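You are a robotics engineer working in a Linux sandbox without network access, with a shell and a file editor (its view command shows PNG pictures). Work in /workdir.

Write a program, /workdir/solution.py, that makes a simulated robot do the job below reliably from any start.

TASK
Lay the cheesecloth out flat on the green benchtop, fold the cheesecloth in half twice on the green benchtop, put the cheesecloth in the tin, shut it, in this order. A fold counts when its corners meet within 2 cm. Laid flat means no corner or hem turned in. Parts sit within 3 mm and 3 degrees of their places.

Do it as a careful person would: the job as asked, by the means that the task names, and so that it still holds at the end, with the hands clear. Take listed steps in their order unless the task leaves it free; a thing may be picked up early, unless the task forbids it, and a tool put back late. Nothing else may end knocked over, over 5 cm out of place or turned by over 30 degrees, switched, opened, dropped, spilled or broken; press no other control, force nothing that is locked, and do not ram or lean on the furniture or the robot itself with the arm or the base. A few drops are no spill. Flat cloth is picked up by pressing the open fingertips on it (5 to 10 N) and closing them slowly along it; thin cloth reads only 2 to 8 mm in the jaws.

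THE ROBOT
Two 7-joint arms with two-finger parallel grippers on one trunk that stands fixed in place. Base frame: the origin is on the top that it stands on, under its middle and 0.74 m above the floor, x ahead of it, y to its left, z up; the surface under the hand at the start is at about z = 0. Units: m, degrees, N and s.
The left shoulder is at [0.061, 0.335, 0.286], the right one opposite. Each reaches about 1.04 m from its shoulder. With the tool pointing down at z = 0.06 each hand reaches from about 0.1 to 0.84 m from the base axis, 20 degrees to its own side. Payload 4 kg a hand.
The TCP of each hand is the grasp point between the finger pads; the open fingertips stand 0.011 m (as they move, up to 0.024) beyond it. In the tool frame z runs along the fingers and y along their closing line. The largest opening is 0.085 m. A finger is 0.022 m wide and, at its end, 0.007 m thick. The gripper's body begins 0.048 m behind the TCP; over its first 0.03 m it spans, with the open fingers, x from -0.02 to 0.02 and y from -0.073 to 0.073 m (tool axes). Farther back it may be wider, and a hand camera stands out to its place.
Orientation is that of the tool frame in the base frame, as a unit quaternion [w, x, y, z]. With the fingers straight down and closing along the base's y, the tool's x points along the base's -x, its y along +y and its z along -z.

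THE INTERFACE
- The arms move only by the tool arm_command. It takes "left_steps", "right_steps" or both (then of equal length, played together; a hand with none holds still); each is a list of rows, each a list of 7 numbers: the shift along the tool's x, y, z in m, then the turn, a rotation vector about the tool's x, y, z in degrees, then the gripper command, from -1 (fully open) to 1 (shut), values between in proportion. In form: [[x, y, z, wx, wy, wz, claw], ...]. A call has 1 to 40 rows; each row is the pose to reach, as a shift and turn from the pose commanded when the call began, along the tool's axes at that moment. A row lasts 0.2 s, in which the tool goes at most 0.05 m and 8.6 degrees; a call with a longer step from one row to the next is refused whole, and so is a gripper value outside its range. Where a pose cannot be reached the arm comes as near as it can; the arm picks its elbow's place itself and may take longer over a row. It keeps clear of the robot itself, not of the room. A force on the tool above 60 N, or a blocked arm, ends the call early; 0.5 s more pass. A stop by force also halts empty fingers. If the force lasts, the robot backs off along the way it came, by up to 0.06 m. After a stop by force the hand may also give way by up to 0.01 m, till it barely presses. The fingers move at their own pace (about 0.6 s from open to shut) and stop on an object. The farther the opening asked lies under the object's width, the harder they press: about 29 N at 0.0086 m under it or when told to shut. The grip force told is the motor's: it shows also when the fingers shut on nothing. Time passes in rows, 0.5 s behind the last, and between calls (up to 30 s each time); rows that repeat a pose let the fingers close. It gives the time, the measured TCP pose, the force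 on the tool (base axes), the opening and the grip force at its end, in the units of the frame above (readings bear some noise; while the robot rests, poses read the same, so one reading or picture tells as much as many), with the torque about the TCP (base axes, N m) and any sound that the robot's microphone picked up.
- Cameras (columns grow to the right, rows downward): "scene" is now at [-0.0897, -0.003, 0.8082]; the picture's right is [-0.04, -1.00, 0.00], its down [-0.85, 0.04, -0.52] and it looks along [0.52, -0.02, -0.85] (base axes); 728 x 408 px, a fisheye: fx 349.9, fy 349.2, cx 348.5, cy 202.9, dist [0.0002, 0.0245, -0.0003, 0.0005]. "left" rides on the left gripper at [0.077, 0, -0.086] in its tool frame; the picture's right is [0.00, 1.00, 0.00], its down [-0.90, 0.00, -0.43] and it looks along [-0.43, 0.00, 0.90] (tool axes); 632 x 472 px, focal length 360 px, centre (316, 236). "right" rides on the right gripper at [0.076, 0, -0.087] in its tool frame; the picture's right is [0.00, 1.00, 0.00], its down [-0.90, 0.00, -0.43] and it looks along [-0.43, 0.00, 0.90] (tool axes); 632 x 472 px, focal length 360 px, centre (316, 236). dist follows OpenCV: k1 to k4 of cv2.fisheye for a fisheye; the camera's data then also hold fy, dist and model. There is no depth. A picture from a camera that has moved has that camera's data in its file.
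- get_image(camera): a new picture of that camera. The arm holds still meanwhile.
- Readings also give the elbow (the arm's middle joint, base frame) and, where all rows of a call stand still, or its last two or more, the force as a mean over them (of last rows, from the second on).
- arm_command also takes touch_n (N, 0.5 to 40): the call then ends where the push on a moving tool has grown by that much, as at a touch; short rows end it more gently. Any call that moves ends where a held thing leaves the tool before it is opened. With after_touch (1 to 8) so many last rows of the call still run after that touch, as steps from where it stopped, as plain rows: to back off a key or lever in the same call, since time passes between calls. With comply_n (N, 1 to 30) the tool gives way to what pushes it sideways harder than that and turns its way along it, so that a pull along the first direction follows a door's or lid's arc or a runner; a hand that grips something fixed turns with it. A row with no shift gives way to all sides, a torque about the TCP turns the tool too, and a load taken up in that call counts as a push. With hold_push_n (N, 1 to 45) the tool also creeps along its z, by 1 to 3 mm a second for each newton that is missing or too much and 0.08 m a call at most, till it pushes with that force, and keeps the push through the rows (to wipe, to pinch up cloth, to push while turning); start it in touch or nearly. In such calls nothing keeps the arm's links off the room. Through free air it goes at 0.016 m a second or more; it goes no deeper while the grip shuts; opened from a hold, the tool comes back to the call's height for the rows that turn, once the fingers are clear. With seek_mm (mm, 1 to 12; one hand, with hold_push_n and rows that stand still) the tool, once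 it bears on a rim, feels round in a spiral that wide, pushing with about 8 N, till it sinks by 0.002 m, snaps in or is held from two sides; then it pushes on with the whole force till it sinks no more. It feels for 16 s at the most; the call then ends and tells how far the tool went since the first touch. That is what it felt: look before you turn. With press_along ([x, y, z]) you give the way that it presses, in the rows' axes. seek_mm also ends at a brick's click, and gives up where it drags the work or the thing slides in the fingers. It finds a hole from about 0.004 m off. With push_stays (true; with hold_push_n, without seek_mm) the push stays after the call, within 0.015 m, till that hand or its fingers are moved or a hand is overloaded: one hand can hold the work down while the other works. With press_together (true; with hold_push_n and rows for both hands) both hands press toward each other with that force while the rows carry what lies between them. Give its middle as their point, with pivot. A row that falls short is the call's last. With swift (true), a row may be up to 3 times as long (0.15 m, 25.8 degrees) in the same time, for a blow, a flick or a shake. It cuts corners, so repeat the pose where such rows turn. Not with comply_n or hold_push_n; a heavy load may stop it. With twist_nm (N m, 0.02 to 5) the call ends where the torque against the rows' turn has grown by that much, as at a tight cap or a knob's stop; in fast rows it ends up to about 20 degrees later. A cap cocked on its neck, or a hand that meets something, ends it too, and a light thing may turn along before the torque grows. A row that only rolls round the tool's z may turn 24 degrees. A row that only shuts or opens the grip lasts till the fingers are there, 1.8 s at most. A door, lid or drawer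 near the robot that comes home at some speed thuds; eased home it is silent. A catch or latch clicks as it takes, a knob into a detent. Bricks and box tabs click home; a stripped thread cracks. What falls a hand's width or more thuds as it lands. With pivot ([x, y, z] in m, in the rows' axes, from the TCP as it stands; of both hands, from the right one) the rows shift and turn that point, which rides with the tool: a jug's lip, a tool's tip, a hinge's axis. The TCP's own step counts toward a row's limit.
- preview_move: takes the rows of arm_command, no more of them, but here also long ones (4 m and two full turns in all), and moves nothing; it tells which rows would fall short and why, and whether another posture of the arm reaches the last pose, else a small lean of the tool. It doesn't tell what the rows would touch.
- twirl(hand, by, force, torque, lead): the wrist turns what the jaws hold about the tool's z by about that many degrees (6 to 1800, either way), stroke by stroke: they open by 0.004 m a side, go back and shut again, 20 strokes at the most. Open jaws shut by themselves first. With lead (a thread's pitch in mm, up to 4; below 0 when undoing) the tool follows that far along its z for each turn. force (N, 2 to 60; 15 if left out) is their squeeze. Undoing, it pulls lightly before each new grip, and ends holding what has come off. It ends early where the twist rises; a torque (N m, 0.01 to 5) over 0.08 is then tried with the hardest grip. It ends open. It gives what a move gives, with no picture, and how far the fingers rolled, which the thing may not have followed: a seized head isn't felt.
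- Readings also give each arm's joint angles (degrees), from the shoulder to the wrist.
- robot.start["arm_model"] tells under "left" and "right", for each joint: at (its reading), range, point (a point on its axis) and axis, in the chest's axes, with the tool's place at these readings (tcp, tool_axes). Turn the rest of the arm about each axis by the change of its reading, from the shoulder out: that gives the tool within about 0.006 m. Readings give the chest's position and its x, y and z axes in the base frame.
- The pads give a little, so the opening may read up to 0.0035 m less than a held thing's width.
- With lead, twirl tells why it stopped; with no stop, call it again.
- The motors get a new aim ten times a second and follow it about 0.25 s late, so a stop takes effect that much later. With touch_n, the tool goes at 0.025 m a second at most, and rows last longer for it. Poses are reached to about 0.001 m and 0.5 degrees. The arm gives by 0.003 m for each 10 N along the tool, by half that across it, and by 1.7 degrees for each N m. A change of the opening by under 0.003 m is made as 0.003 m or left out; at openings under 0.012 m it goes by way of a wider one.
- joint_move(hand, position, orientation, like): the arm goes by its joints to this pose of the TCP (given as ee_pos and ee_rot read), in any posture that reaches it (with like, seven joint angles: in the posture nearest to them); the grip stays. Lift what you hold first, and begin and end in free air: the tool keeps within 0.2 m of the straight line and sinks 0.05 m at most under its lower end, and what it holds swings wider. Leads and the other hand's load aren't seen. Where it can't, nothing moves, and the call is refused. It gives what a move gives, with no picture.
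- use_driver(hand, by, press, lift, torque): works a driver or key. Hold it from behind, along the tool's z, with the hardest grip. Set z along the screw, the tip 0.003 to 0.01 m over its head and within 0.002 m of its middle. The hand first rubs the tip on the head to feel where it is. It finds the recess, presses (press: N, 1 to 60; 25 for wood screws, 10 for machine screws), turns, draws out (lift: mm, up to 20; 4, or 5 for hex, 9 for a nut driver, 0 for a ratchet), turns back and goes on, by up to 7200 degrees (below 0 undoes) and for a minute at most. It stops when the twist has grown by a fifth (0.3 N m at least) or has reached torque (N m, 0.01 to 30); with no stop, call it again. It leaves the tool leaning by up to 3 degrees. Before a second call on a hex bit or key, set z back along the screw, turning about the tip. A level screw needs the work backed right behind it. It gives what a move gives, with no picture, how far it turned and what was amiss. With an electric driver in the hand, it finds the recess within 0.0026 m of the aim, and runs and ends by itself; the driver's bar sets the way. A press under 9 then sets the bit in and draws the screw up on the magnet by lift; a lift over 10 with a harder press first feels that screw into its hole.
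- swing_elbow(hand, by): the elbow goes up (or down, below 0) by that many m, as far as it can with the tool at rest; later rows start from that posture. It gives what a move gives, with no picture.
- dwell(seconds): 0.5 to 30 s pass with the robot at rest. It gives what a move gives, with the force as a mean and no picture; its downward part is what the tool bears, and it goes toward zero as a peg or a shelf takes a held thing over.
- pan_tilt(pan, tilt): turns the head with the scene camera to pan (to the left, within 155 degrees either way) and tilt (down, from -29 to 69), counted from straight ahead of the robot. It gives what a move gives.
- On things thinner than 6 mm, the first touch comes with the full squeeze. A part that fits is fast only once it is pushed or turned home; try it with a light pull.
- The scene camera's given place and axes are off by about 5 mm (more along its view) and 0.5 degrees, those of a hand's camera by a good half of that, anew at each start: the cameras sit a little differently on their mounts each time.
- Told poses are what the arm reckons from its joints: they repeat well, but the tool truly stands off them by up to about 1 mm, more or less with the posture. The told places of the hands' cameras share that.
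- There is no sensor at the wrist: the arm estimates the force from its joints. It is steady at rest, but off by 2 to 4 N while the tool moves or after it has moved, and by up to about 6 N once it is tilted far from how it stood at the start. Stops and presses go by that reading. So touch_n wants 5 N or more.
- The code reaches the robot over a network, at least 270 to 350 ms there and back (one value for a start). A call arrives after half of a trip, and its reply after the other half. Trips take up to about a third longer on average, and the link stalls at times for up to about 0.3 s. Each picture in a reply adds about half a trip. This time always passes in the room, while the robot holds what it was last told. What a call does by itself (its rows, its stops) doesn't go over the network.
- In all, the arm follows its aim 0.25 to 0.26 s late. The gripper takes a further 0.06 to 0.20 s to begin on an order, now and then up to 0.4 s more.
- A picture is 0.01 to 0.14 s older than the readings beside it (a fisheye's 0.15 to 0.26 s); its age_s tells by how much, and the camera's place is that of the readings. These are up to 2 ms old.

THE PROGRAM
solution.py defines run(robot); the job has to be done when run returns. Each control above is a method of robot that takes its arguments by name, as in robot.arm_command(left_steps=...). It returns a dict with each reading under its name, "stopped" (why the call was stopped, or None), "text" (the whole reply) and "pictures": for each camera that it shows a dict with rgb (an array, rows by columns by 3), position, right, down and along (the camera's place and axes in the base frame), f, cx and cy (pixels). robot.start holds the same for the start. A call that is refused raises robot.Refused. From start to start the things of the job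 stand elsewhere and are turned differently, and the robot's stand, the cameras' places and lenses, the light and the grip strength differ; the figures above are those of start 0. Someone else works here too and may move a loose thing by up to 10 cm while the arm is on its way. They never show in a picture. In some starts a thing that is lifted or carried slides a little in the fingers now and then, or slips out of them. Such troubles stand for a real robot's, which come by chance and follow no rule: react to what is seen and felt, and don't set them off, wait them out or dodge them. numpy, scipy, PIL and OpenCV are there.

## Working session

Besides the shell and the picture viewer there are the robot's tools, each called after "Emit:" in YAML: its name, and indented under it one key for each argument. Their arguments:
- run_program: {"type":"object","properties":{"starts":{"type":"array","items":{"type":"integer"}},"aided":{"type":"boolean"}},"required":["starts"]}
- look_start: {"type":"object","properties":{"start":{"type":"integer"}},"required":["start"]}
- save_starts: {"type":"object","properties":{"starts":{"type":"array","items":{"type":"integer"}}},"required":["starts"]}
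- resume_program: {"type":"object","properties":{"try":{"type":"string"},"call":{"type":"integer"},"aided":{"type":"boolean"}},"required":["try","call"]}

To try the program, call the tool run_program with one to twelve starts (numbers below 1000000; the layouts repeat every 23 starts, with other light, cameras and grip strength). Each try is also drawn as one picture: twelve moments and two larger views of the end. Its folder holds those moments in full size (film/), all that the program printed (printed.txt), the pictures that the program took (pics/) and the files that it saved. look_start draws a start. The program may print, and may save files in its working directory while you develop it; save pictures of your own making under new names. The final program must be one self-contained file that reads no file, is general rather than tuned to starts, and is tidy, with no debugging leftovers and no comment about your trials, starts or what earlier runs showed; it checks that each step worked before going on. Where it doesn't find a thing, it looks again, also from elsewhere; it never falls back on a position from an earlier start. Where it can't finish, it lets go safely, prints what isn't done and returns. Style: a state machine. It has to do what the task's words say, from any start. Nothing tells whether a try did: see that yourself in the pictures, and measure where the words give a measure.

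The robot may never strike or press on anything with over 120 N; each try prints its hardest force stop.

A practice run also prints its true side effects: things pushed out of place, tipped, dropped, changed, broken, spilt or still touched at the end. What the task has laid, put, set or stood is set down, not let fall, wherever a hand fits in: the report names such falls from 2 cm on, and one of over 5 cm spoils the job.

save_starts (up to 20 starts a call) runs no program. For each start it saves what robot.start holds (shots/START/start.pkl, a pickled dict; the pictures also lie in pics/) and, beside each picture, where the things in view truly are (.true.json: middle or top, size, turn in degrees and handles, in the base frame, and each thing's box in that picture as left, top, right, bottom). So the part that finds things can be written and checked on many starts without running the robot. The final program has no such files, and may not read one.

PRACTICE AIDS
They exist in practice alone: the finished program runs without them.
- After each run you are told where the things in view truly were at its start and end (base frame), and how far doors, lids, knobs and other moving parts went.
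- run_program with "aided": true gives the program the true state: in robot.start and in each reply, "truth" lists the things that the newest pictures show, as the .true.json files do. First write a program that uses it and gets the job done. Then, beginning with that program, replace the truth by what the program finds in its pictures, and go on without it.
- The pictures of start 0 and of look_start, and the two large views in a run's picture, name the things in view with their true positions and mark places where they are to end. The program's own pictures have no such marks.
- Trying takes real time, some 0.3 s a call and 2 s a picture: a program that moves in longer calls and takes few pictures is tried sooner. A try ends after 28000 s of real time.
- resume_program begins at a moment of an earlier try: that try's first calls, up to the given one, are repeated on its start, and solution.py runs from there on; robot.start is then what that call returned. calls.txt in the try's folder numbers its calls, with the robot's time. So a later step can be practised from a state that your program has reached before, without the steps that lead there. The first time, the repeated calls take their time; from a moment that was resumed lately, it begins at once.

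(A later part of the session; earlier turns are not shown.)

```bash
cd /workdir; cat src/3_plan.py
```

```text
# ---------------------------------------------------------------- planning

BITE, HEM_MARGIN, SIDE_MARGIN = 0.031, 0.006, 0.015
HEM_DROP, DIAGONAL_DROP = CLOTH - BITE, 0.26
NARROWEST_HOLD, WIDEST_HOLD = 0.22, 0.43
LID_ROOM = 0.035


@dataclass
class Pinch:
    """An open hand on the cloth, and the anchor, where its fingers meet when they are shut.

    At a hem the outer finger starts beside the cloth and ploughs all layers against the inner
    one. With top_only both fingers start on the cloth and gather its top layer alone.
    """
    pose: Pose
    anchor: np.ndarray
    inward: float
    cost: float
    top_only: bool


def pinches_at(hand, anchor, inward, bite=BITE, top_only=False, tilt=3.0, ease=True):
    """The ways in which a hand can pinch at the anchor, closing along the inward heading.

    The tilt lowers the outer finger, or below 0 the inner one.
    """
    way, gap = direction(inward), bite + HEM_MARGIN
    centre, lean = (anchor, 0 * way) if top_only else (anchor - way * gap / 2, -tilt * way)
    poses = [Pose(centre, 0.0, yaw, gap, lean) for yaw in yaw_choices(hand, centre, inward + 90, 180)]
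    options = [eased(hand, pose) if ease else (0.0, pose) for pose in poses]
    return [Pinch(pose, anchor, inward, cost, top_only) for cost, pose in options]


def strokes_at(hand, edge, outward, reach):
    """The ways to iron up to an edge: a pinch in reverse, whose inner finger pins the cloth."""
    return pinches_at(hand, edge - reach * direction(outward), outward + 180, reach, tilt=-1.5)


def fingers_fit(pinch, eyes):
    """Whether the fingers come down on the benchtop and clear of the tin and the lid."""
    along, across = direction(pinch.inward), leftward(direction(pinch.inward))

    def footprint(half_length, half_width):
        return np.array([pinch.pose.xy + a * half_length * along + b * half_width * across
                         for a, b in ((1, 1), (-1, 1), (-1, -1), (1, -1))])

    half = pinch.pose.gap / 2
    return (depth_inside(eyes.bench, footprint(half + 0.002, 0.003)).min() > 0
            and clearance(footprint(half + 0.028, 0.02 + length(pinch.pose.lean) * 0.0008), eyes.tin.outline()) > 0
            and clearance(footprint(half + 0.015, 0.016), eyes.lid.outline()) > 0)


def leaned_apart(pinches):
    """The pinches with the wrists leaned away from each other as far as they need, and the cost of it all."""
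    options = []
    for angle in (0, 8, 16, 24):
        poses = {}
        for hand, pinch in pinches.items():
            way = direction(pinch.pose.yaw)
            away = pinch.anchor - np.mean([other.anchor for other in pinches.values()], axis=0)
            poses[hand] = pinch.pose.but(lean=np.add(pinch.pose.lean, way * angle * np.sign(way @ away)))
        tight = crowding(*(arm_balls(*entry) for entry in poses.items()))
        costs = [tight] + [strain(hand, pose) + length(pose.lean) * 0.015 for hand, pose in poses.items()]
        options.append((costs, {hand: replace(pinches[hand], pose=pose) for hand, pose in poses.items()}))
        if tight == 0:
            break
    return min(options, key=lambda option: total(option[0]))


def touchdown(drop, run):
    return ((run, drop + 0.05), (run - 0.005, drop + 0.016), (max(run - 0.125, drop - 0.04), drop - 0.034),
            (0.5 * drop, 0.44 * drop), (0.19 * drop, 0.125 * drop), (0.06 * drop, 0.012), (0.0, 0.006))


@dataclass
class Workplace:
    """Where the flat cloth is to lie, the way it is laid, and the run-up that the arms allow."""
    centre: np.ndarray
    yaw: float
    run_up: float

    def point(self, ahead, left):
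        return self.centre + ahead * direction(self.yaw) + left * direction(self.yaw + 90)

    def outline(self):
        return square(self.centre, self.yaw, CLOTH)

    def stages(self, drop=HEM_DROP):
        """Laying cloth that hangs by that drop: how far the hands are from their goal, and how high.

        The free hem touches down on a shallow slope, so that it trails and is not tucked under.
        """
        return touchdown(drop, min(self.run_up, drop + 0.15))

    def holding(self, hand, span, yaw, stage):
        """The cost and the pose of a hand at a stage of the laying, that span from the other hand."""
        back, z = stage
        return eased(hand, Pose(self.point(CLOTH / 2 - BITE - back, SIDE[hand] * span / 2), z, yaw, 0.0), z < 0.1)

    def reach_costs(self):
        """What it costs the arms to hang the cloth up here and to pinch its near and its far corners."""
        costs = []
        for back, z in (self.stages()[0], (CLOTH - 2 * BITE, 0.0), (0.0, 0.0)):
            spots = {hand: self.point(CLOTH / 2 - BITE - back, SIDE[hand] * (CLOTH / 2 - SIDE_MARGIN)) for hand in HANDS}
            options = {hand: easiest(hand, Pose(spots[hand], z, self.yaw + 90, 0.0), 180, z < 0.1) for hand in HANDS}
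            costs += [cost for cost, _ in options.values()] + [crowding(*(arm_balls(hand, options[hand][1]) for hand in HANDS))]
        return costs


def workplaces(eyes):
    """Places for the flat cloth, by the room round them and the ease of reach. The lid may have to make way."""
    roomy = []
    for x, y, yaw in itertools.product(np.arange(0.28, 0.56, 0.015), np.arange(-0.18, 0.19, 0.02), range(-45, 46, 15)):
        place = Workplace(np.array([x, y]), float(yaw), 0.0)
        outline = place.outline()
        edge = ramp(depth_inside(eyes.bench, outline).min(), 0.045, 0.012)
        near_tin = ramp(clearance(outline, eyes.tin.outline()), 0.08, 0.025) if edge < 1 else 1
        if near_tin < 1:
            near_lid = ramp(clearance(outline, eyes.lid.outline()), 0.06, LID_ROOM)
            near_posts = max(ramp(length(place.point(-0.16, SIDE[hand] * 0.16) - SHOULDER[hand][:2]), 0.27, 0.1)
                             for hand in HANDS)
            room = edge ** 2 + near_tin ** 2 + 0.3 * min(near_lid, 1) + 0.02 * near_lid + abs(yaw) / 70 + 8 * y ** 2
            roomy.append((room + near_posts ** 2, room, place))
    rated = []
    for _, room, place in sorted(roomy, key=lambda entry: entry[0])[:60]:
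        for run_up in (0.43, 0.40, 0.37, 0.34):
            option = replace(place, run_up=run_up)
            costs = np.array(option.reach_costs())
            rated.append((room + (costs ** 2).sum() + 10 * ramp(costs.max(), 0.9, 1.9) + 5 * (0.43 - run_up), option))
            if costs[:3].max() < 0.3:
                break
    return [place for _, place in sorted(rated, key=lambda entry: entry[0])]


def tip_pinches(hand, tip, sense, top_only):
    """The ways to pinch a tip. A square one is pinched across the hem that follows (sense 1) or precedes it."""
    turn = sense * max(0.0, 45 - max(0.0, abs(tip.opening - 90) - 10))
    depth = 0.05 if top_only else 0.035 + 0.015 * ramp(tip.opening, 70, 40)
    anchor = tip.xy + depth * direction(tip.inward + 0.42 * turn)
    return pinches_at(hand, anchor, tip.inward + turn, top_only=top_only)


def hem_doubt(cloth, tips, start, end):
    """How unlikely it is that two tips, the end anticlockwise from the start, are the ends of one hem."""
    arc = (end.arc - start.arc) % cloth.girth
    passed = [tip.merit for tip in tips if 0 < (tip.arc - start.arc) % cloth.girth < arc]
    usual = min(CLOTH, cloth.girth / 4)
    return (2 - start.merit - end.merit + 0.6 * max(passed + [0.0]) + ramp(arc, usual + 0.04, usual + 0.22)
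            + ramp(arc / usual, 0.8, 0.25) + ramp(length(end.xy - start.xy), CLOTH + 0.015, CLOTH + 0.07))


def best_hem_grip(cloth, place, eyes, bias, top_only):
    """The two-handed grip on the tips that most likely end one hem: the pinches and the yaws to lay it with.

    bias(start, end) adds to the doubt about two tips, and top_only(tip) tells how to pinch one.
    Laying the cloth turned over leaves the pinched pleats on top, where they can be ironed.
    """
    tips = cloth.tips()[:8]
    light = [top_only(tip) for tip in tips]
    unturned = 0.15 + ramp(cloth.area / CLOTH ** 2, 0.6, 0.95)

    def reachable(hand, k, sense):
        return [pinch for pinch in tip_pinches(hand, tips[k], sense, light[k]) if fingers_fit(pinch, eyes)]

    best = math.inf, None
    for doubt, first, second in sorted((hem_doubt(cloth, tips, tips[a], tips[b]) + bias(tips[a], tips[b]), a, b)
                                       for a, b in itertools.permutations(range(len(tips)), 2)):
        if doubt > best[0]:
            break
        for turned_over in (True, False):
            left, right = ((first, 1), (second, -1)) if turned_over else ((second, -1), (first, 1))
            for pair in itertools.product(reachable("left", *left), reachable("right", *right)):
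                cost, grip = hem_grip(dict(zip(HANDS, pair)), place, turned_over)
                best = min(best, (doubt + cost + (0 if turned_over else unturned), grip), key=lambda option: option[0])
    return best[1]


def hem_grip(pinches, place, turned_over):
    """The cost of lifting and laying the cloth with these pinches, and the grip."""
    apart = pinches["left"].anchor - pinches["right"].anchor
    swing = abs(wrap(heading(apart) - place.yaw - 90))
    if swing > 115 or max(pinch.cost for pinch in pinches.values()) > 1:
        return math.inf, None
    costs, pinches = leaned_apart(pinches)
    inward, span = place.yaw + (0 if turned_over else 180), max(length(apart), NARROWEST_HOLD)
    yaws, hang = {}, {}
    for hand, pinch in pinches.items():
        wanted = pinch.pose.yaw + wrap(inward - pinch.inward)
        middle = easiest_yaw(hand, place.point(0.0, SIDE[hand] * span / 2))
        yaws[hand] = float(np.clip(wanted, middle - 135, middle + 135))
        (high, hang[hand]), (low, _) = (place.holding(hand, span, yaws[hand], place.stages()[k]) for k in (0, -1))
        costs += [high, low, abs(wanted - yaws[hand]) / 60]
    costs.append(max(crowding(*(arm_balls(hand, between(pinches[hand].pose, hang[hand], share)) for hand in HANDS))
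                     for share in (0.25, 0.5, 0.75, 1)))
    return 0.4 * total(costs) + (swing / 180) ** 2, (pinches, yaws)


@dataclass
class Style:
    """How a hem is taken, carried over and let go."""
    shares: tuple
    bite: float
    tilt: float
    push: float
    rock: float
    least: float
    height: float
    short: float
    aside: float
    rest: float
    slide: float
    sweep: float
    reach: float


FIRST = Style((0.06, 0.94), 0.026, 3.0, 14, 0, 0.0006, 0.165, 0.016, 0.0, 0.010, 0.0175, 0.0, 0.0)
SECOND = Style((0.45,), 0.034, 2.0, 7, 4, 0.0006, 0.06, 0.022, 0.0, 0.011, 0.0, 0.035, 0.0)
STOWING = Style((0.0,), 0.05, 3.0, 14, 0, 0.0006, 0.0, 0.0, 0.0, 0.014, 0.0, 0.02, 0.0)
STOW_SIDE, STOW_FLIP = 0, False


@dataclass
class Fold:
    """A way to fold: the pinches, the poses at the top of the arc and at its end, and where the cloth will then lie."""
    cost: float
    pinches: dict
    tops: dict
    goals: dict
    across: np.ndarray
    outline: np.ndarray


def plan_fold(corners, side, eyes, style, loose=(0.0, 0.0)):
    """The cheapest way to carry that side of the cloth over to the opposite one. Shares count from the loose end."""
    lifted, targets = corners[[side, (side + 1) % 4]], corners[[(side + 3) % 4, (side + 2) % 4]]
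    across = unit(targets.mean(axis=0) - lifted.mean(axis=0))
    best = Fold(math.inf, {}, {}, {}, across, np.vstack([(lifted + targets) / 2, targets[::-1]]))
    shares = np.array(style.shares) if (lifted[0] - lifted[1]) @ loose >= 0 else 1 - np.array(style.shares)
    anchors, goals = (ends[0] + np.outer(shares, ends[1] - ends[0]) + by
                      for ends, by in ((lifted, style.bite * across), (targets, style.aside * np.array(loose) - style.short * across)))
    for hands in itertools.permutations(HANDS, len(shares)):
        for choice in itertools.product(*(pinches_at(hand, anchor, heading(across), style.bite, tilt=style.tilt, ease=False)
                                          for hand, anchor in zip(hands, anchors))):
            pinches, cost, stations = dict(zip(hands, choice)), 0.0, []
            arrivals = {hand: Pose(goal, style.rest, pinches[hand].pose.yaw, 0.0) for hand, goal in zip(hands, goals)}
            tops = {hand: pose.but(xy=(pose.xy + pinches[hand].anchor) / 2, z=style.height) for hand, pose in arrivals.items()}
            for poses, stiffness in (({hand: pinches[hand].pose for hand in hands}, 0.035), (arrivals, 0.015), (tops, 0.015)):
                if cost < best.cost:
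                    more, poses = eased_together(poses, stiffness)
                    cost += more
                    stations.append(poses)
            if cost < best.cost:
                pinches = {hand: replace(pinch, pose=stations[0][hand]) for hand, pinch in pinches.items()}
                if all(fingers_fit(pinch, eyes) for pinch in pinches.values()):
                    best = replace(best, cost=cost, pinches=pinches, goals=stations[1], tops=stations[2])
    return best


def second_fold(corners, first, eyes):
    """The best way to fold the strip that a fold in that direction has left, and its cost with that of stowing."""
    folds = [plan_fold(corners, side, eyes, SECOND, first) for side, (a, b) in enumerate(sides(corners)) if length(b - a) < 0.75 * CLOTH]
    return min(((fold.cost + min(plan_stowing(fold.outline, [first, fold.across], eyes)[0], 9), fold) for fold in folds),
               key=lambda option: option[0])


def first_fold(corners, laid, eyes):
    """The best way to fold the flat cloth, and its cost with that of the steps after it.

    The hem that it was laid by, in that direction, is curled up and makes the neatest fold.
    """
    folds = [plan_fold(corners, side, eyes, FIRST) for side in range(4)]
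    return min(((fold.cost + 1 + fold.across @ laid + (second_fold(fold.outline, fold.across, eyes)[0] if fold.cost < math.inf else 0), fold)
                for fold in folds), key=lambda option: option[0])


def plan_stowing(corners, folds, eyes):
    """The cheapest way to hang the packet up by its loose corners and draw it down along a diagonal of the tin.

    Returns the cost, the hand, the pinch, the poses on the way down, and the direction of the diagonal.
    """
    style = STOWING
    corner, share = max(corners, key=lambda point: point @ sum(folds)), style.shares[0]
    if share:
        other = min(sorted(corners, key=lambda point: length(point - corner))[1:3], key=lambda point: -point @ folds[STOW_SIDE])
        spot, half, ways = corner + share * (other - corner), CLOTH / 4, 0
        inward = heading(corners.mean(axis=0) - (corner + other) / 2)
        steps = ((-0.012 - half, 0.24), (-0.012 - half, 0.165), (0.02 - half, 0.115), (-0.015, 0.055), (half - style.bite - 0.022, 0.025), (half - style.bite - 0.01, 0.014))
    else:
        spot, half, ways, inward = corner, CLOTH / 2 / math.sqrt(2), 45, heading(corners.mean(axis=0) - corner)
        steps = ((0.01 - half, 0.30), (0.01 - half, 0.23), (0.05 - half, 0.16), (0.0, 0.087), (half - style.bite - 0.01, 0.03), (half - style.bite + 0.005, 0.014))
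    options = [(math.inf, None, None, None, None)]
    for hand, k in itertools.product(HANDS, range(4)):
        way = direction(eyes.tin.yaw + ways + 90 * k)
        turn = wrap(heading(way if STOW_FLIP else -way) - inward)
        aside = (spot - corners.mean(axis=0)) @ direction(inward + 90) * direction(inward + turn + 90)
        for pinch in pinches_at(hand, spot + style.bite * direction(inward), inward, style.bite, tilt=style.tilt):
            if pinch.cost < 1 and fingers_fit(pinch, eyes) and length(eyes.tin.centre - SHOULDER[hand][:2]) < 0.75:
                path = [eased(hand, Pose(eyes.tin.centre + aside + ahead * way, z, pinch.pose.yaw + turn, 0.0), z < 0.1) for ahead, z in steps]
                cost = total([pinch.cost, max(cost for cost, _ in path)]) + abs(turn) / 1000
                options.append((cost, hand, pinch, [pose for _, pose in path], way))
    return min(options, key=lambda option: option[0])


def knob_pose(lid, yaw, lean):
    """The open hand round the knob of a lid, leaning toward its yaw."""
    knob = lid.centre - 0.02 * np.array(lid.slope)
    return Pose(knob - direction(yaw) * 0.019 * math.sin(math.radians(lean)),
                lid.z + 0.005 + abs(lean) * 0.0002 + 0.03 * length(lid.slope), yaw, 0.075, direction(yaw) * lean)


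def lid_grip(hand, lid, goal):
    """The cheapest grip that takes the lid to the goal: its cost, its first pose and its last."""
    options = []
    turn = wrap(goal.yaw - lid.yaw, 90)
    for lean in (0, 10, -10, 20, -20):
        for yaw in yaw_choices(hand, lid.centre, lid.yaw, 22.5):
            start, end = knob_pose(lid, yaw, lean), knob_pose(goal, yaw + turn, lean)
            cost = max(strain(hand, start), strain(hand, end)) + abs(lean) * 0.025 + 2 * abs(direction(yaw) @ lid.slope)
            options.append((cost + abs(yaw - easiest_yaw(hand, lid.centre)) / 2000, start, end))
        if min(option[0] for option in options) < 0.25:
            break
    return min(options, key=lambda option: option[0])


def lid_move(eyes, keep_clear, to_hand=None):
    """A hand and a near, free spot for the lid, which to_hand must reach if it is given. None if there is none."""
    def reach(hand, lid):
        return easiest(hand, knob_pose(lid, 0.0, 0), 60)[0]

    posts = [square(foot, 0.0, 0.1) for foot in (np.zeros(2), *(SHOULDER[hand][:2] for hand in HANDS))]
    along, across = eyes.bench[1] - eyes.bench[0], eyes.bench[3] - eyes.bench[0]
    spots = []
    for a, b in itertools.product(*(np.arange(LID / 2 - 0.015, length(way) - LID / 2 + 0.02, 0.015)
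                                    for way in (along, across))):
        spot = Box(eyes.bench[0] + a * unit(along) + b * unit(across), heading(along), LID, LID_PLATE)
        cramp = max(ramp(depth_inside(eyes.bench, spot.outline()).min(), 0.02, -0.025),
                    *(ramp(clearance(spot.outline(), other), 0.05, 0.01)
                      for other in (eyes.tin.outline(), *posts, *keep_clear)))
        remote = ramp(length(spot.centre - SHOULDER[to_hand][:2]), 0.56, 0.8) if to_hand else 0.0
        spots += [(cramp ** 2 + remote + length(spot.centre - eyes.lid.centre), spot)] if cramp < 1 else []
    taking, options = {hand: reach(hand, eyes.lid) for hand in HANDS}, []
    for (cost, spot), hand in itertools.product(sorted(spots, key=lambda entry: entry[0]), HANDS):
        if taking[hand] < 1 and all(cost < option[0] for option in options):
            effort = total([taking[hand], reach(hand, spot), reach(to_hand or hand, spot)])
            options += [(cost + 2 * effort, hand, spot)] if effort < math.inf else []
    return min(options, key=lambda option: option[0])[1:] if options else None
```

```bash
cd /workdir; head -c 29000 src/4_job.py
```

```text
# ---------------------------------------------------------------- the job

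FLAT, HALF = (0.338, 0.368), (0.16, 0.192)
EMPTY = 0.0006
STEPS = ("lay the cloth flat", "fold it once", "fold it again", "put it in the tin", "shut the tin")


class Job:
    """The state machine: each state is a method that returns the next one, or None at the end."""

    VISITS = {"survey": 6, "make_room": 6, "inspect": 60, "spread": 24, "unfold": 8, "iron": 20, "fold_once": 8, "fold_again": 8, "brush": 6, "press": 8,
              "stow": 6, "check_tin": 12, "take_out": 5, "bring_lid": 16, "shut": 10, "check_lid": 10, "finish": 2}

    def __init__(self, robot):
        self.robot = robot
        self.arms = Arms(robot)
        self.eyes = Eyes(robot, self.arms)
        self.dice = np.random.default_rng(0)
        self.visits = Counter()
        self.done = 0
        self.folds = []
        self.place = self.cloth = self.corners = self.expected = self.open_corner = None
        self.flaws, self.ironings = [], 0
        self.last_held, self.held_a_hem = None, False
        self.best_area, self.stalls = 0.0, 0

    def run(self):
        state = self.survey
        while state:
            name = state.__name__
            self.visits[name] += 1
            try:
                if self.visits[name] > self.VISITS[name]:
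                    raise Stuck(f"'{name}' was tried too often")
                state = state()
            except (Setback, self.robot.Refused) as trouble:
                print(f"{name}: {trouble}")
                self.let_go()
                state = self.after(trouble)
            except Stuck as trouble:
                self.let_go()
                print(f"Stopped, as {trouble}. Not done: {', '.join(STEPS[self.done:])}.")
                return

    def after(self, trouble):
        """The state that looks at things anew after a setback."""
        if isinstance(trouble, Lost) or (self.place is None and self.done < 4):
            return self.survey
        return self.bring_lid if self.done >= 4 else self.inspect

    # ------------------------------------------------------------ states

    def survey(self):
        eyes = self.eyes
        eyes.survey()
        if self.done >= 4:
            return self.bring_lid
        self.place, self.cloth = None, eyes.search_cloth()
        if eyes.hand is None:
            eyes.calibrate()
        eyes.tin, _ = eyes.measure(eyes.tin, False, eyes.hand)
        return self.make_room

    def make_room(self):
        """Choose where to spread the cloth, and move the lid aside if it lies there."""
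        eyes = self.eyes
        heap = [bounding_rectangle(self.cloth.outline)] if self.cloth else []
        for place in workplaces(eyes)[::2]:
            free = clearance(place.outline(), eyes.lid.outline()) > LID_ROOM
            move = None if free else lid_move(eyes, [square(place.centre, place.yaw, CLOTH + 2 * LID_ROOM), *heap])
            if free or move:
                if move:
                    self.move_lid(*move, heap)
                self.place = place
                self.expected = (self.cloth.centre, place.yaw) if self.cloth else None
                return self.inspect
        raise Stuck("there is no room to lay the cloth flat")

    def inspect(self):
        """Look at the cloth and choose the step that its shape calls for."""
        cloth = self.cloth = self.look_at_cloth()
        if cloth is None:
            return self.check_tin
        shapes = ((FLAT, FLAT, self.fold_once), (FLAT, HALF, self.fold_again), (HALF, HALF, self.stow))
        for count, (long_side, short_side, state) in enumerate(shapes[:len(self.folds) + 1]):
            self.corners = cloth.shaped(long_side, short_side)
            if self.corners is None or depth_inside(self.eyes.bench, self.corners).min() < 0:
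                continue
            self.folds = self.folds[:count]
            self.flaws = cloth.flaws(self.corners)
            if count == 2 and len(cloth.creases(0.006)) > 700:
                if self.ironings < 2:
                    return self.brush
            elif not self.flaws:
                self.done, self.best_area = count + 1, 0.0
                return state
            elif self.ironings < 2:
                return self.iron
        packet = len(self.folds) == 2 and cloth.area < 0.4 * CLOTH ** 2
        self.open_corner = sum(self.folds) if packet else None
        self.folds, self.done = [], 0
        return self.unfold if packet else self.spread

    def unfold(self):
        """A packet that has turned out badly is opened by the top one of its loose corners."""
        tip = max(self.cloth.tips(), key=lambda tip: tip.xy @ self.open_corner)
        options = [(pinch.cost, hand, pinch) for hand in HANDS for pinch in tip_pinches(hand, tip, 0, True)
                   if pinch.cost < 1 and fingers_fit(pinch, self.eyes)]
        if not options:
            return self.spread
        self.expected, self.last_held = (self.place.centre, self.place.yaw), None
        self.pull_out(*min(options, key=lambda option: option[0])[1:])
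        return self.inspect

    def spread(self):
        """Hang the cloth up by two tips and lay it down; tips that were hidden come out that way.

        Chance has the more say in the choice of tips the longer the cloth has not come out any wider.
        """
        self.stalls = 0 if self.cloth.area > self.best_area + 0.008 else self.stalls + 1
        self.best_area, self.ironings = max(self.best_area, self.cloth.area), 0
        layered = 0.36 < self.cloth.area / CLOTH ** 2 < 0.62

        def was_held(tip):
            return self.last_held is not None and np.linalg.norm(self.last_held - tip.xy, axis=1).min() < 0.07

        def bias(start, end):
            known = (-1.0 if self.held_a_hem else 1.5) if was_held(start) and was_held(end) else 0.0
            return known + 0.1 * min(self.stalls, 4) * self.dice.standard_normal()

        def top_only(tip):
            if was_held(tip):
                return layered and self.held_a_hem
            return layered and self.stalls > 0 and 65 < tip.opening < 130 and self.dice.random() < 0.7

        grip = best_hem_grip(self.cloth, self.place, self.eyes, bias, top_only)
        self.expected, self.last_held, self.held_a_hem = (self.place.centre, self.place.yaw), None, False
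        if grip is None or self.stalls % 6 == 5:
            self.pull_out(*self.single_pinch())
        else:
            self.pinch(grip[0])
            self.lay(grip[1])
        return self.inspect

    def iron(self):
        """Stroke turned corners and hems outward."""
        self.ironings += 1
        for edge, outward in self.flaws:
            options = [(stroke.cost + length(edge - SHOULDER[hand][:2]), hand, stroke) for hand in HANDS
                       for stroke in strokes_at(hand, edge, outward, 0.072) if stroke.cost < 1 and fingers_fit(stroke, self.eyes)]
            if options:
                _, hand, stroke = min(options, key=lambda option: option[0])
                self.approach({hand: stroke.pose.but(xy=stroke.anchor, gap=0.0)})
                self.stroke({hand: stroke})
        return self.inspect

    def fold_once(self):
        return self.fold(first_fold(self.corners, direction(self.place.yaw), self.eyes)[1], FIRST)

    def fold_again(self):
        return self.fold(second_fold(self.corners, self.folds[0], self.eyes)[1], SECOND)

    def brush(self):
        """Sweep a hem that has flopped back over the packet forward again."""
        self.ironings += 1
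        ahead, loose = self.folds[-1], self.folds[0]
        hem = np.mean(sorted(self.corners, key=lambda point: point @ ahead)[2:], axis=0)
        start = hem - 0.125 * ahead + 0.02 * (self.ironings - 1) * loose
        hand, pose = self.easiest_hand(Pose(start, 0.0095, heading(ahead) + 90, 0.0))
        end = pose.shifted(0.135 * ahead)
        self.approach({hand: pose})
        self.arms.move(Leg({hand: pose}, 0.015), Leg({hand: end}, 0.012), {hand: end.but(z=0.05)})
        return self.inspect

    def press(self):
        """Pat the loose corners of a fold down on each other."""
        ranked = sorted(self.corners, key=lambda point: -point @ sum(self.folds))
        for corner in ranked[:3 - len(self.folds)]:
            nearest = sorted(self.corners, key=lambda point: length(point - corner))[1:3]
            spot = corner + 0.015 * sum(unit(other - corner) for other in nearest)
            hand, pose = self.easiest_hand(Pose(spot, 0.012, heading(self.folds[-1]) + 90, 0.0))
            self.approach({hand: pose})
            self.pat(hand, pose)
        return self.fold_again if len(self.folds) == 1 else self.stow

    def stow(self):
        """Hang the packet up by its loose corners and draw it down into the tin."""
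        arms = self.arms
        cost, hand, pinch, path, way = plan_stowing(self.corners, self.folds, self.eyes)
        if cost == math.inf:
            return self.start_over()
        self.pinch({hand: pinch}, STOWING.push, STOWING.rock)
        held, inward = arms.pose[hand].but(lean=(0.0, 0.0)), direction(pinch.inward)
        self.carry(Leg({hand: held.shifted(0.04 * inward, z=path[0].z / 2)}, 0.02),
                   Leg({hand: eased(hand, held.shifted(0.1 * inward, z=path[0].z), False)[1]}, 0.02),
                   Leg({hand: path[0]}, 0.025, arc=True), Leg({hand: path[0]}, rows=3))
        self.carry(*(Leg({hand: pose}, 0.015) for pose in path[1:]))
        self.release([hand], STOWING.sweep * way, 0 * way, 0.07)
        return self.check_tin

    def check_tin(self):
        """See whether the folded cloth lies inside the tin."""
        eyes = self.eyes
        eyes.tin, view = eyes.measure(eyes.tin, False, eyes.hand)
        self.cloth = find_cloth_in_tin(view, eyes.tin)
        if self.cloth is None:
            self.expected = None
            return self.inspect
        if len(self.folds) == 2 and self.cloth.shaped(HALF, HALF) is not None:
            self.done = 4
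            return self.bring_lid
        return self.take_out

    def take_out(self):
        """The cloth lies in the tin, but not folded: back onto the benchtop with it."""
        self.folds, self.done, self.best_area = [], 0, 0.0
        hand, tin = self.eyes.hand, self.eyes.tin
        spots = square(tin.centre, tin.yaw, 0.12)
        anchor = min([*spots, *(spots + np.roll(spots, 1, axis=0)) / 2, tin.centre], key=lambda spot: length(spot - self.cloth.centre))
        self.expected = self.place.centre, self.place.yaw
        self.pull_out(hand, min(pinches_at(hand, anchor, tin.yaw, top_only=True), key=lambda pinch: pinch.cost))
        return self.inspect

    def bring_lid(self):
        """Get the lid onto the benchtop within reach of the hand at the tin."""
        eyes = self.eyes
        on_tin = clearance(eyes.lid.outline(), eyes.tin.outline()) < 0.005
        effort = max(lid_grip(eyes.hand, eyes.lid, self.seat())[0], viewpoint(eyes.hand, eyes.lid.centre, LID_PLATE + 0.42, eyes.lid.yaw, 90.0)[0])
        if not on_tin and effort < 0.5 + 0.05 * self.visits["bring_lid"]:
            return self.shut
        move = lid_move(eyes, [], eyes.hand)
        if move is None:
            raise Stuck("the lid is out of reach")
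        self.move_lid(*move, [])
        return self.check_tin if on_tin else self.bring_lid

    def shut(self):
        """Measure the tin and the lid with the same camera, and lower the one into the other."""
        eyes, hand = self.eyes, self.eyes.hand
        eyes.tin, _ = eyes.measure(eyes.tin, False, hand)
        eyes.lid, _ = eyes.measure(eyes.lid, True, hand)
        if lid_grip(hand, eyes.lid, self.seat())[0] > 1.5:
            return self.bring_lid
        self.carry_lid(hand, self.seat(), TIN_RIM + 0.01)
        return self.check_lid

    def check_lid(self):
        """See whether the lid sits level, low and square in the tin."""
        eyes, seat = self.eyes, self.seat()
        lid = eyes.lid = eyes.measure(eyes.lid, True, eyes.hand)[0]
        if (length(lid.centre - seat.centre) > 0.008 or abs(wrap(lid.yaw - seat.yaw, 90)) > 3
                or lid.z > seat.z + 0.0035 or lid.tilt() > 1.2):
            raise Setback("the lid does not sit in the tin")
        self.done = 5
        return self.finish

    def finish(self):
        with suppress(Setback):
            self.arms.travel({hand: rest_pose(hand) for hand in HANDS})
        print("Done: the cloth is folded twice and lies in the shut tin.")

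    # ------------------------------------------------------------ handling the cloth

    def look_at_cloth(self):
        """The cloth as a hand camera sees it from above, or None where it is not on the benchtop."""
        eyes, cloth = self.eyes, None
        for attempt in range(4):
            if self.expected is None:
                cloth = eyes.search_cloth()
                if cloth is None:
                    return None
                self.expected = cloth.centre, self.place.yaw
            centre, yaw = self.expected
            height = (0.6, 0.5, 0.42)[len(self.folds)] if attempt == 0 else 0.62
            view = eyes.look_down(centre, height, yaw, 180.0)
            if eyes.boxes_moved(view):
                raise Lost("the tin or the lid has moved")
            cloth = eyes.cloth_in(view, centre, 0.36, 0.001)
            if cloth and (cloth.whole or attempt >= 2):
                return cloth
            if cloth:
                a, b, c, _ = bounding_rectangle(cloth.outline)
                self.expected = (a + c) / 2, heading(min(b - a, c - b, key=length))
            else:
                self.expected = None
        return cloth

    def approach(self, poses):
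        """Bring these hands over their poses, and the other one out of the way."""
        idle = {hand: rest_pose(hand) for hand in HANDS if hand not in poses}
        self.arms.travel({**idle, **{hand: pose.but(z=0.065) for hand, pose in poses.items()}})

    def pinch(self, pinches, push=14, rock=0):
        """Press the open fingers on the cloth, close them along it, and make sure that they hold it."""
        arms = self.arms
        self.approach({hand: pinch.pose for hand, pinch in pinches.items()})
        arms.move({hand: pinch.pose.but(z=0.006) for hand, pinch in pinches.items()}, touch=14)
        if max(arms.pose[hand].z for hand in pinches) > 0.035:
            raise Setback("the fingers met something above the cloth")
        push = 5 if any(pinch.top_only for pinch in pinches.values()) else push
        arms.send([arms.all(pinches)] * 4, hold_push_n=push)
        arms.send([{hand: arms.pose[hand].shifted((pinch.anchor - pinch.pose.xy) * share, gap=pinch.pose.gap * (1 - share),
                                                  lean=arms.pose[hand].lean - rock * share ** 2 * direction(pinch.inward))
                    for hand, pinch in pinches.items()} for share in (*np.linspace(0, 1, CLOSE_ROWS + 1)[1:], 1.0)], hold_push_n=push)
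        arms.lift(pinches, 0.02)
        if min(map(arms.opening, pinches)) < EMPTY:
            raise Setback("the fingers closed on nothing")

    def carry(self, *legs):
        """Move with a load, which must stay in the fingers."""
        hands = {hand for leg in legs for hand in leg.poses}
        if not self.arms.move(*legs, watch=True) or min(map(self.arms.opening, hands)) < EMPTY:
            raise Setback("the load slipped out of the fingers")

    def release(self, hands, sweep, slide=0.0, height=0.04):
        """Open the fingers, sliding meanwhile, and sweep on to tip the pleat that they held outward."""
        opened = {hand: pose.shifted(slide) for hand, pose in self.arms.all(hands, gap=max(0.03, 2 * length(slide))).items()}
        swept = {hand: pose.shifted(sweep) for hand, pose in opened.items()}
        self.arms.move(Leg(opened, rows=3), Leg(swept, 0.008), {hand: pose.but(z=height) for hand, pose in swept.items()})

    def put_down(self, hands, outward, bite, sweep, reach, slide=0.0):
        """Let go of a hem that reaches outward from the fingers by the bite, and iron it."""
        strokes = {}
        for hand in hands:
            pose = self.arms.pose[hand]
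            options = strokes_at(hand, pose.xy + (bite + 0.2 * sweep) * outward, heading(outward), reach)
            stroke = min(options, key=lambda option: abs(option.pose.yaw - pose.yaw))
            if reach and abs(stroke.pose.yaw - pose.yaw) < 45 and stroke.cost < 1 and fingers_fit(stroke, self.eyes):
                strokes[hand] = stroke
        self.release(hands, sweep * outward, slide * outward)
        if strokes:
            self.stroke(strokes)

    def stroke(self, strokes):
        """Press the shut fingers on the cloth and open them so that only the outer one moves."""
        arms = self.arms
        shut = {hand: stroke.pose.but(xy=stroke.anchor, gap=0.0) for hand, stroke in strokes.items()}
        arms.move(Leg({hand: pose.but(z=0.04) for hand, pose in shut.items()}, rows=3),
                  Leg({hand: pose.but(z=0.007) for hand, pose in shut.items()}, 0.015))
        arms.send([arms.all(strokes)] * 4, hold_push_n=8)
        arms.send([{hand: arms.pose[hand].shifted((stroke.pose.xy - stroke.anchor) * share, gap=stroke.pose.gap * share,
                                                  z=arms.pose[hand].z - retreat(stroke.pose.gap * share))
                    for hand, stroke in strokes.items()} for share in (*np.linspace(0.125, 1, 8), 1.0)], hold_push_n=8)
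        arms.lift(strokes, 0.04)

    def lay(self, yaws):
        """Hang the cloth up, draw it taut between the hands, and lay it down away from the robot."""
        arms, place = self.arms, self.place

        def poses(span, stage):
            return {hand: place.holding(hand, span, yaws[hand], stage)[1] for hand in HANDS}

        def held_span():
            return length(arms.pose["left"].xy - arms.pose["right"].xy)

        top = place.stages()[0]
        room = min(clearance(place.outline(), box.outline()) for box in (self.eyes.tin, self.eyes.lid))
        widest = next((span for span in np.arange(min(WIDEST_HOLD, CLOTH + 2 * room - 0.06), CLOTH, -0.02)
                       if all(place.holding(hand, span, yaws[hand], top)[0] < 0.8 for hand in HANDS)), CLOTH)
        self.carry(Leg(arms.all(z=0.1), 0.025))
        if held_span() < NARROWEST_HOLD:
            apart = unit(arms.pose["left"].xy - arms.pose["right"].xy) * (NARROWEST_HOLD - held_span()) / 2
            if not arms.move(Leg({hand: arms.pose[hand].shifted(SIDE[hand] * apart) for hand in HANDS}, 0.004), touch=8):
                self.open_and_rise(["right"], 0.04, 0.03)
                arms.travel({"right": rest_pose("right")})
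                return self.trail("left")
        self.carry(Leg(poses(np.clip(held_span() - 0.008, NARROWEST_HOLD, widest), top), 0.03))
        span = widest if arms.move(Leg(poses(widest, top), 0.004), touch=6) else held_span() - 0.006
        a_hem = span < CLOTH - 0.005
        self.carry(*(Leg(poses(span, stage), 0.025 if stage[0] else 0.01)
                     for stage in place.stages(HEM_DROP if a_hem else DIAGONAL_DROP)))
        self.last_held = np.array([arms.pose[hand].xy for hand in HANDS])
        self.put_down(HANDS, direction(place.yaw), BITE, LAY_SWEEP, LAY_REACH if a_hem else 0)

    def single_pinch(self):
        """A hand and a good tip for it alone, or else the middle of the cloth."""
        options = [(pinch.cost - tip.merit + 0.2 * self.dice.standard_normal(), hand, pinch) for tip in self.cloth.tips()
                   for hand in HANDS for pinch in tip_pinches(hand, tip, 0, self.stalls % 2 == 1)]
        options += [(pinch.cost + 2, hand, pinch) for hand in HANDS for inward in (0, 90)
                    for pinch in pinches_at(hand, self.cloth.centre, inward, top_only=True)]
        options = [option for option in options if option[2].cost < 1.2 and fingers_fit(option[2], self.eyes)]
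        if not options:
            raise Stuck("the cloth is out of reach")
        return min(options, key=lambda option: option[0])[1:]

    def pull_out(self, hand, pinch):
        """Hang the cloth up by one point and trail it slantwise over the workplace."""
        self.pinch({hand: pinch})
        self.trail(hand)

    def trail(self, hand):
        middle = easiest_yaw(hand, self.place.centre)
        yaw = float(np.clip(self.arms.pose[hand].yaw, middle - 90, middle + 90))
        path = [eased(hand, Pose(self.place.point(ahead, SIDE[hand] * left), z, yaw, 0.0), z < 0.1)[1]
                for ahead, left, z in ((-0.13, -0.15, 0.40), (0.0, 0.0, 0.2), (0.1, 0.13, 0.04), (0.12, 0.15, 0.008))]
        self.carry(Leg({hand: eased(hand, self.arms.pose[hand].but(z=0.3, lean=(0.0, 0.0)), False)[1]}, 0.03),
                   Leg({hand: path[0]}, 0.03, arc=True), *(Leg({hand: pose}, 0.025) for pose in path[1:]))
        self.release([hand], 0.02 * direction(self.place.yaw))

    def fold(self, fold, style):
        """Pinch two corners and carry them over, so high that the cloth hangs and drags nothing along."""
        if fold.cost == math.inf:
            return self.start_over()
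        self.pinch(fold.pinches, style.push, style.rock)
        self.folds.append(fold.across)
        self.expected, self.ironings = (fold.outline.mean(axis=0), heading(fold.across)), 0
        self.last_held, self.held_a_hem = fold.outline[2:], len(self.folds) == 1
        starts = self.arms.all(fold.pinches)
        self.carry(*(Leg({hand: between(starts[hand], top, share).but(z=z) for hand, top in fold.tops.items()}, step)
                     for share, z, step in ((0.06, 0.02, 0.01), (0.4, 0.48 * style.height, 0.02), (1.0, style.height, 0.02))
                     if z > min(pose.z for pose in starts.values()) - 0.003),
                   *(Leg({hand: between(fold.tops[hand], goal, share).but(z=z + 0.0002 * length(goal.lean)) for hand, goal in fold.goals.items()}, step)
                     for share, z, step in ((0.6, 0.48 * style.height, 0.02), (0.94, style.rest + 0.012, 0.02), (1.0, style.rest, 0.007))))
        self.put_down(list(fold.pinches), fold.across, style.short + 0.004, style.sweep, style.reach, style.slide)
        return self.inspect

    def easiest_hand(self, pose):
        """The hand that takes this pose most easily, either way round, and its own form of the pose."""
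        options = {hand: easiest(hand, pose, 180) for hand in HANDS}
        hand = min(HANDS, key=lambda each: options[each][0] + length(pose.xy - SHOULDER[each][:2]))
        return hand, options[hand][1]

    def pat(self, hand, pose):
        """Press the shut fingers on the cloth there."""
        arms = self.arms
        arms.move(Leg({hand: pose.but(z=max(arms.pose[hand].z, 0.05))}, rows=3), Leg({hand: pose}, 0.015))
        arms.send([arms.all([hand])] * 8, hold_push_n=14)
        arms.lift([hand], 0.05)

    def start_over(self):
        self.folds, self.done = [], 0
        return self.spread

    # ------------------------------------------------------------ handling the lid

    def seat(self):
        """The lid as it lies in the shut tin."""
        return replace(self.eyes.tin, size=LID, z=TIN_RIM + LID_PLATE - LID_PLUG, slope=(0.0, 0.0))

    def move_lid(self, hand, spot, obstacles):
        """Put the lid on a free spot, carrying it no higher than the things on the way demand."""
        eyes = self.eyes
        eyes.lid, _ = eyes.measure(eyes.lid, True, hand)
        _, start, end = lid_grip(hand, eyes.lid, spot)
        way = [between(start, end, share, SHOULDER[hand][:2]) for share in np.linspace(0, 1, 15)]
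        free = all(clearance(square(pose.xy, eyes.lid.yaw + pose.yaw - start.yaw, LID), other) > 0.005
                   for pose in way for other in (eyes.tin.outline(), *obstacles))
        self.carry_lid(hand, spot, 0.015 if free else 0.075)

    def carry_lid(self, hand, goal, height):
        """Take the lid by its knob, carry it with its underside at that height, and set it down at the goal."""
        arms, eyes = self.arms, self.eyes
        _, start, end = lid_grip(hand, eyes.lid, goal)
        arms.travel({hand: start.but(z=start.z + 0.042)})
        if not arms.move({hand: start}, touch=14):
            raise Setback("the fingers met something at the knob")
        arms.move(Leg({hand: start.but(gap=KNOB + 0.01)}), Leg({hand: start.but(gap=0.0)}, rows=2))
        if abs(arms.opening(hand) - KNOB) > 0.004:
            raise Setback("the knob is not between the fingers")
        start, end = start.but(gap=0.0), end.but(gap=0.0)
        above = max(end.z - goal.z + LID_PLATE + height, start.z + 0.012)
        try:
            self.carry(Leg({hand: start.but(z=above)}, 0.015), Leg({hand: end.but(z=above)}, 0.025, arc=True),
                       Leg({hand: end.but(z=min(above, end.z + 0.014))}, 0.015, rows=3))
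        except Setback:
            eyes.lid = replace(eyes.lid, centre=arms.pose[hand].xy, yaw=eyes.lid.yaw + arms.pose[hand].yaw - start.yaw)
            raise
        eyes.lid = goal
        arms.move(Leg({hand: end.but(z=end.z - 0.001)}, 0.003), touch=20)
        self.open_and_rise([hand], 0.075, 0.1)

    # ------------------------------------------------------------ letting go

    def open_and_rise(self, hands, gap, by):
        self.arms.move(Leg(self.arms.all(hands, gap=gap), rows=2), within=1.0)
        self.arms.lift(hands, by)

    def let_go(self):
        """Lower whatever the hands hold until it rests, open them and lift them clear."""
        arms = self.arms
        try:
            for hand in HANDS:
                if arms.gap[hand] == 0 and arms.opening(hand) > EMPTY and arms.pose[hand].z > 0.015:
                    arms.move({hand: arms.pose[hand].but(z=min(arms.pose[hand].z, 0.12))}, within=1.0)
                    arms.move({hand: arms.pose[hand].but(z=0.012)}, touch=14, within=1.0)
            for hand in HANDS:
                if arms.pose[hand].z < 0.13 or arms.gap[hand] == 0:
                    self.open_and_rise([hand], max(arms.gap[hand], arms.opening(hand) + 0.03), max(0.0, 0.13 - arms.pose[hand].z))
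        except (Setback, self.robot.Refused) as trouble:
            print(f"letting go: {trouble}")


LAY_SWEEP, LAY_REACH, CLOSE_ROWS = 0.02, 0.062, 4


def run(robot):
    Job(robot).run()
```

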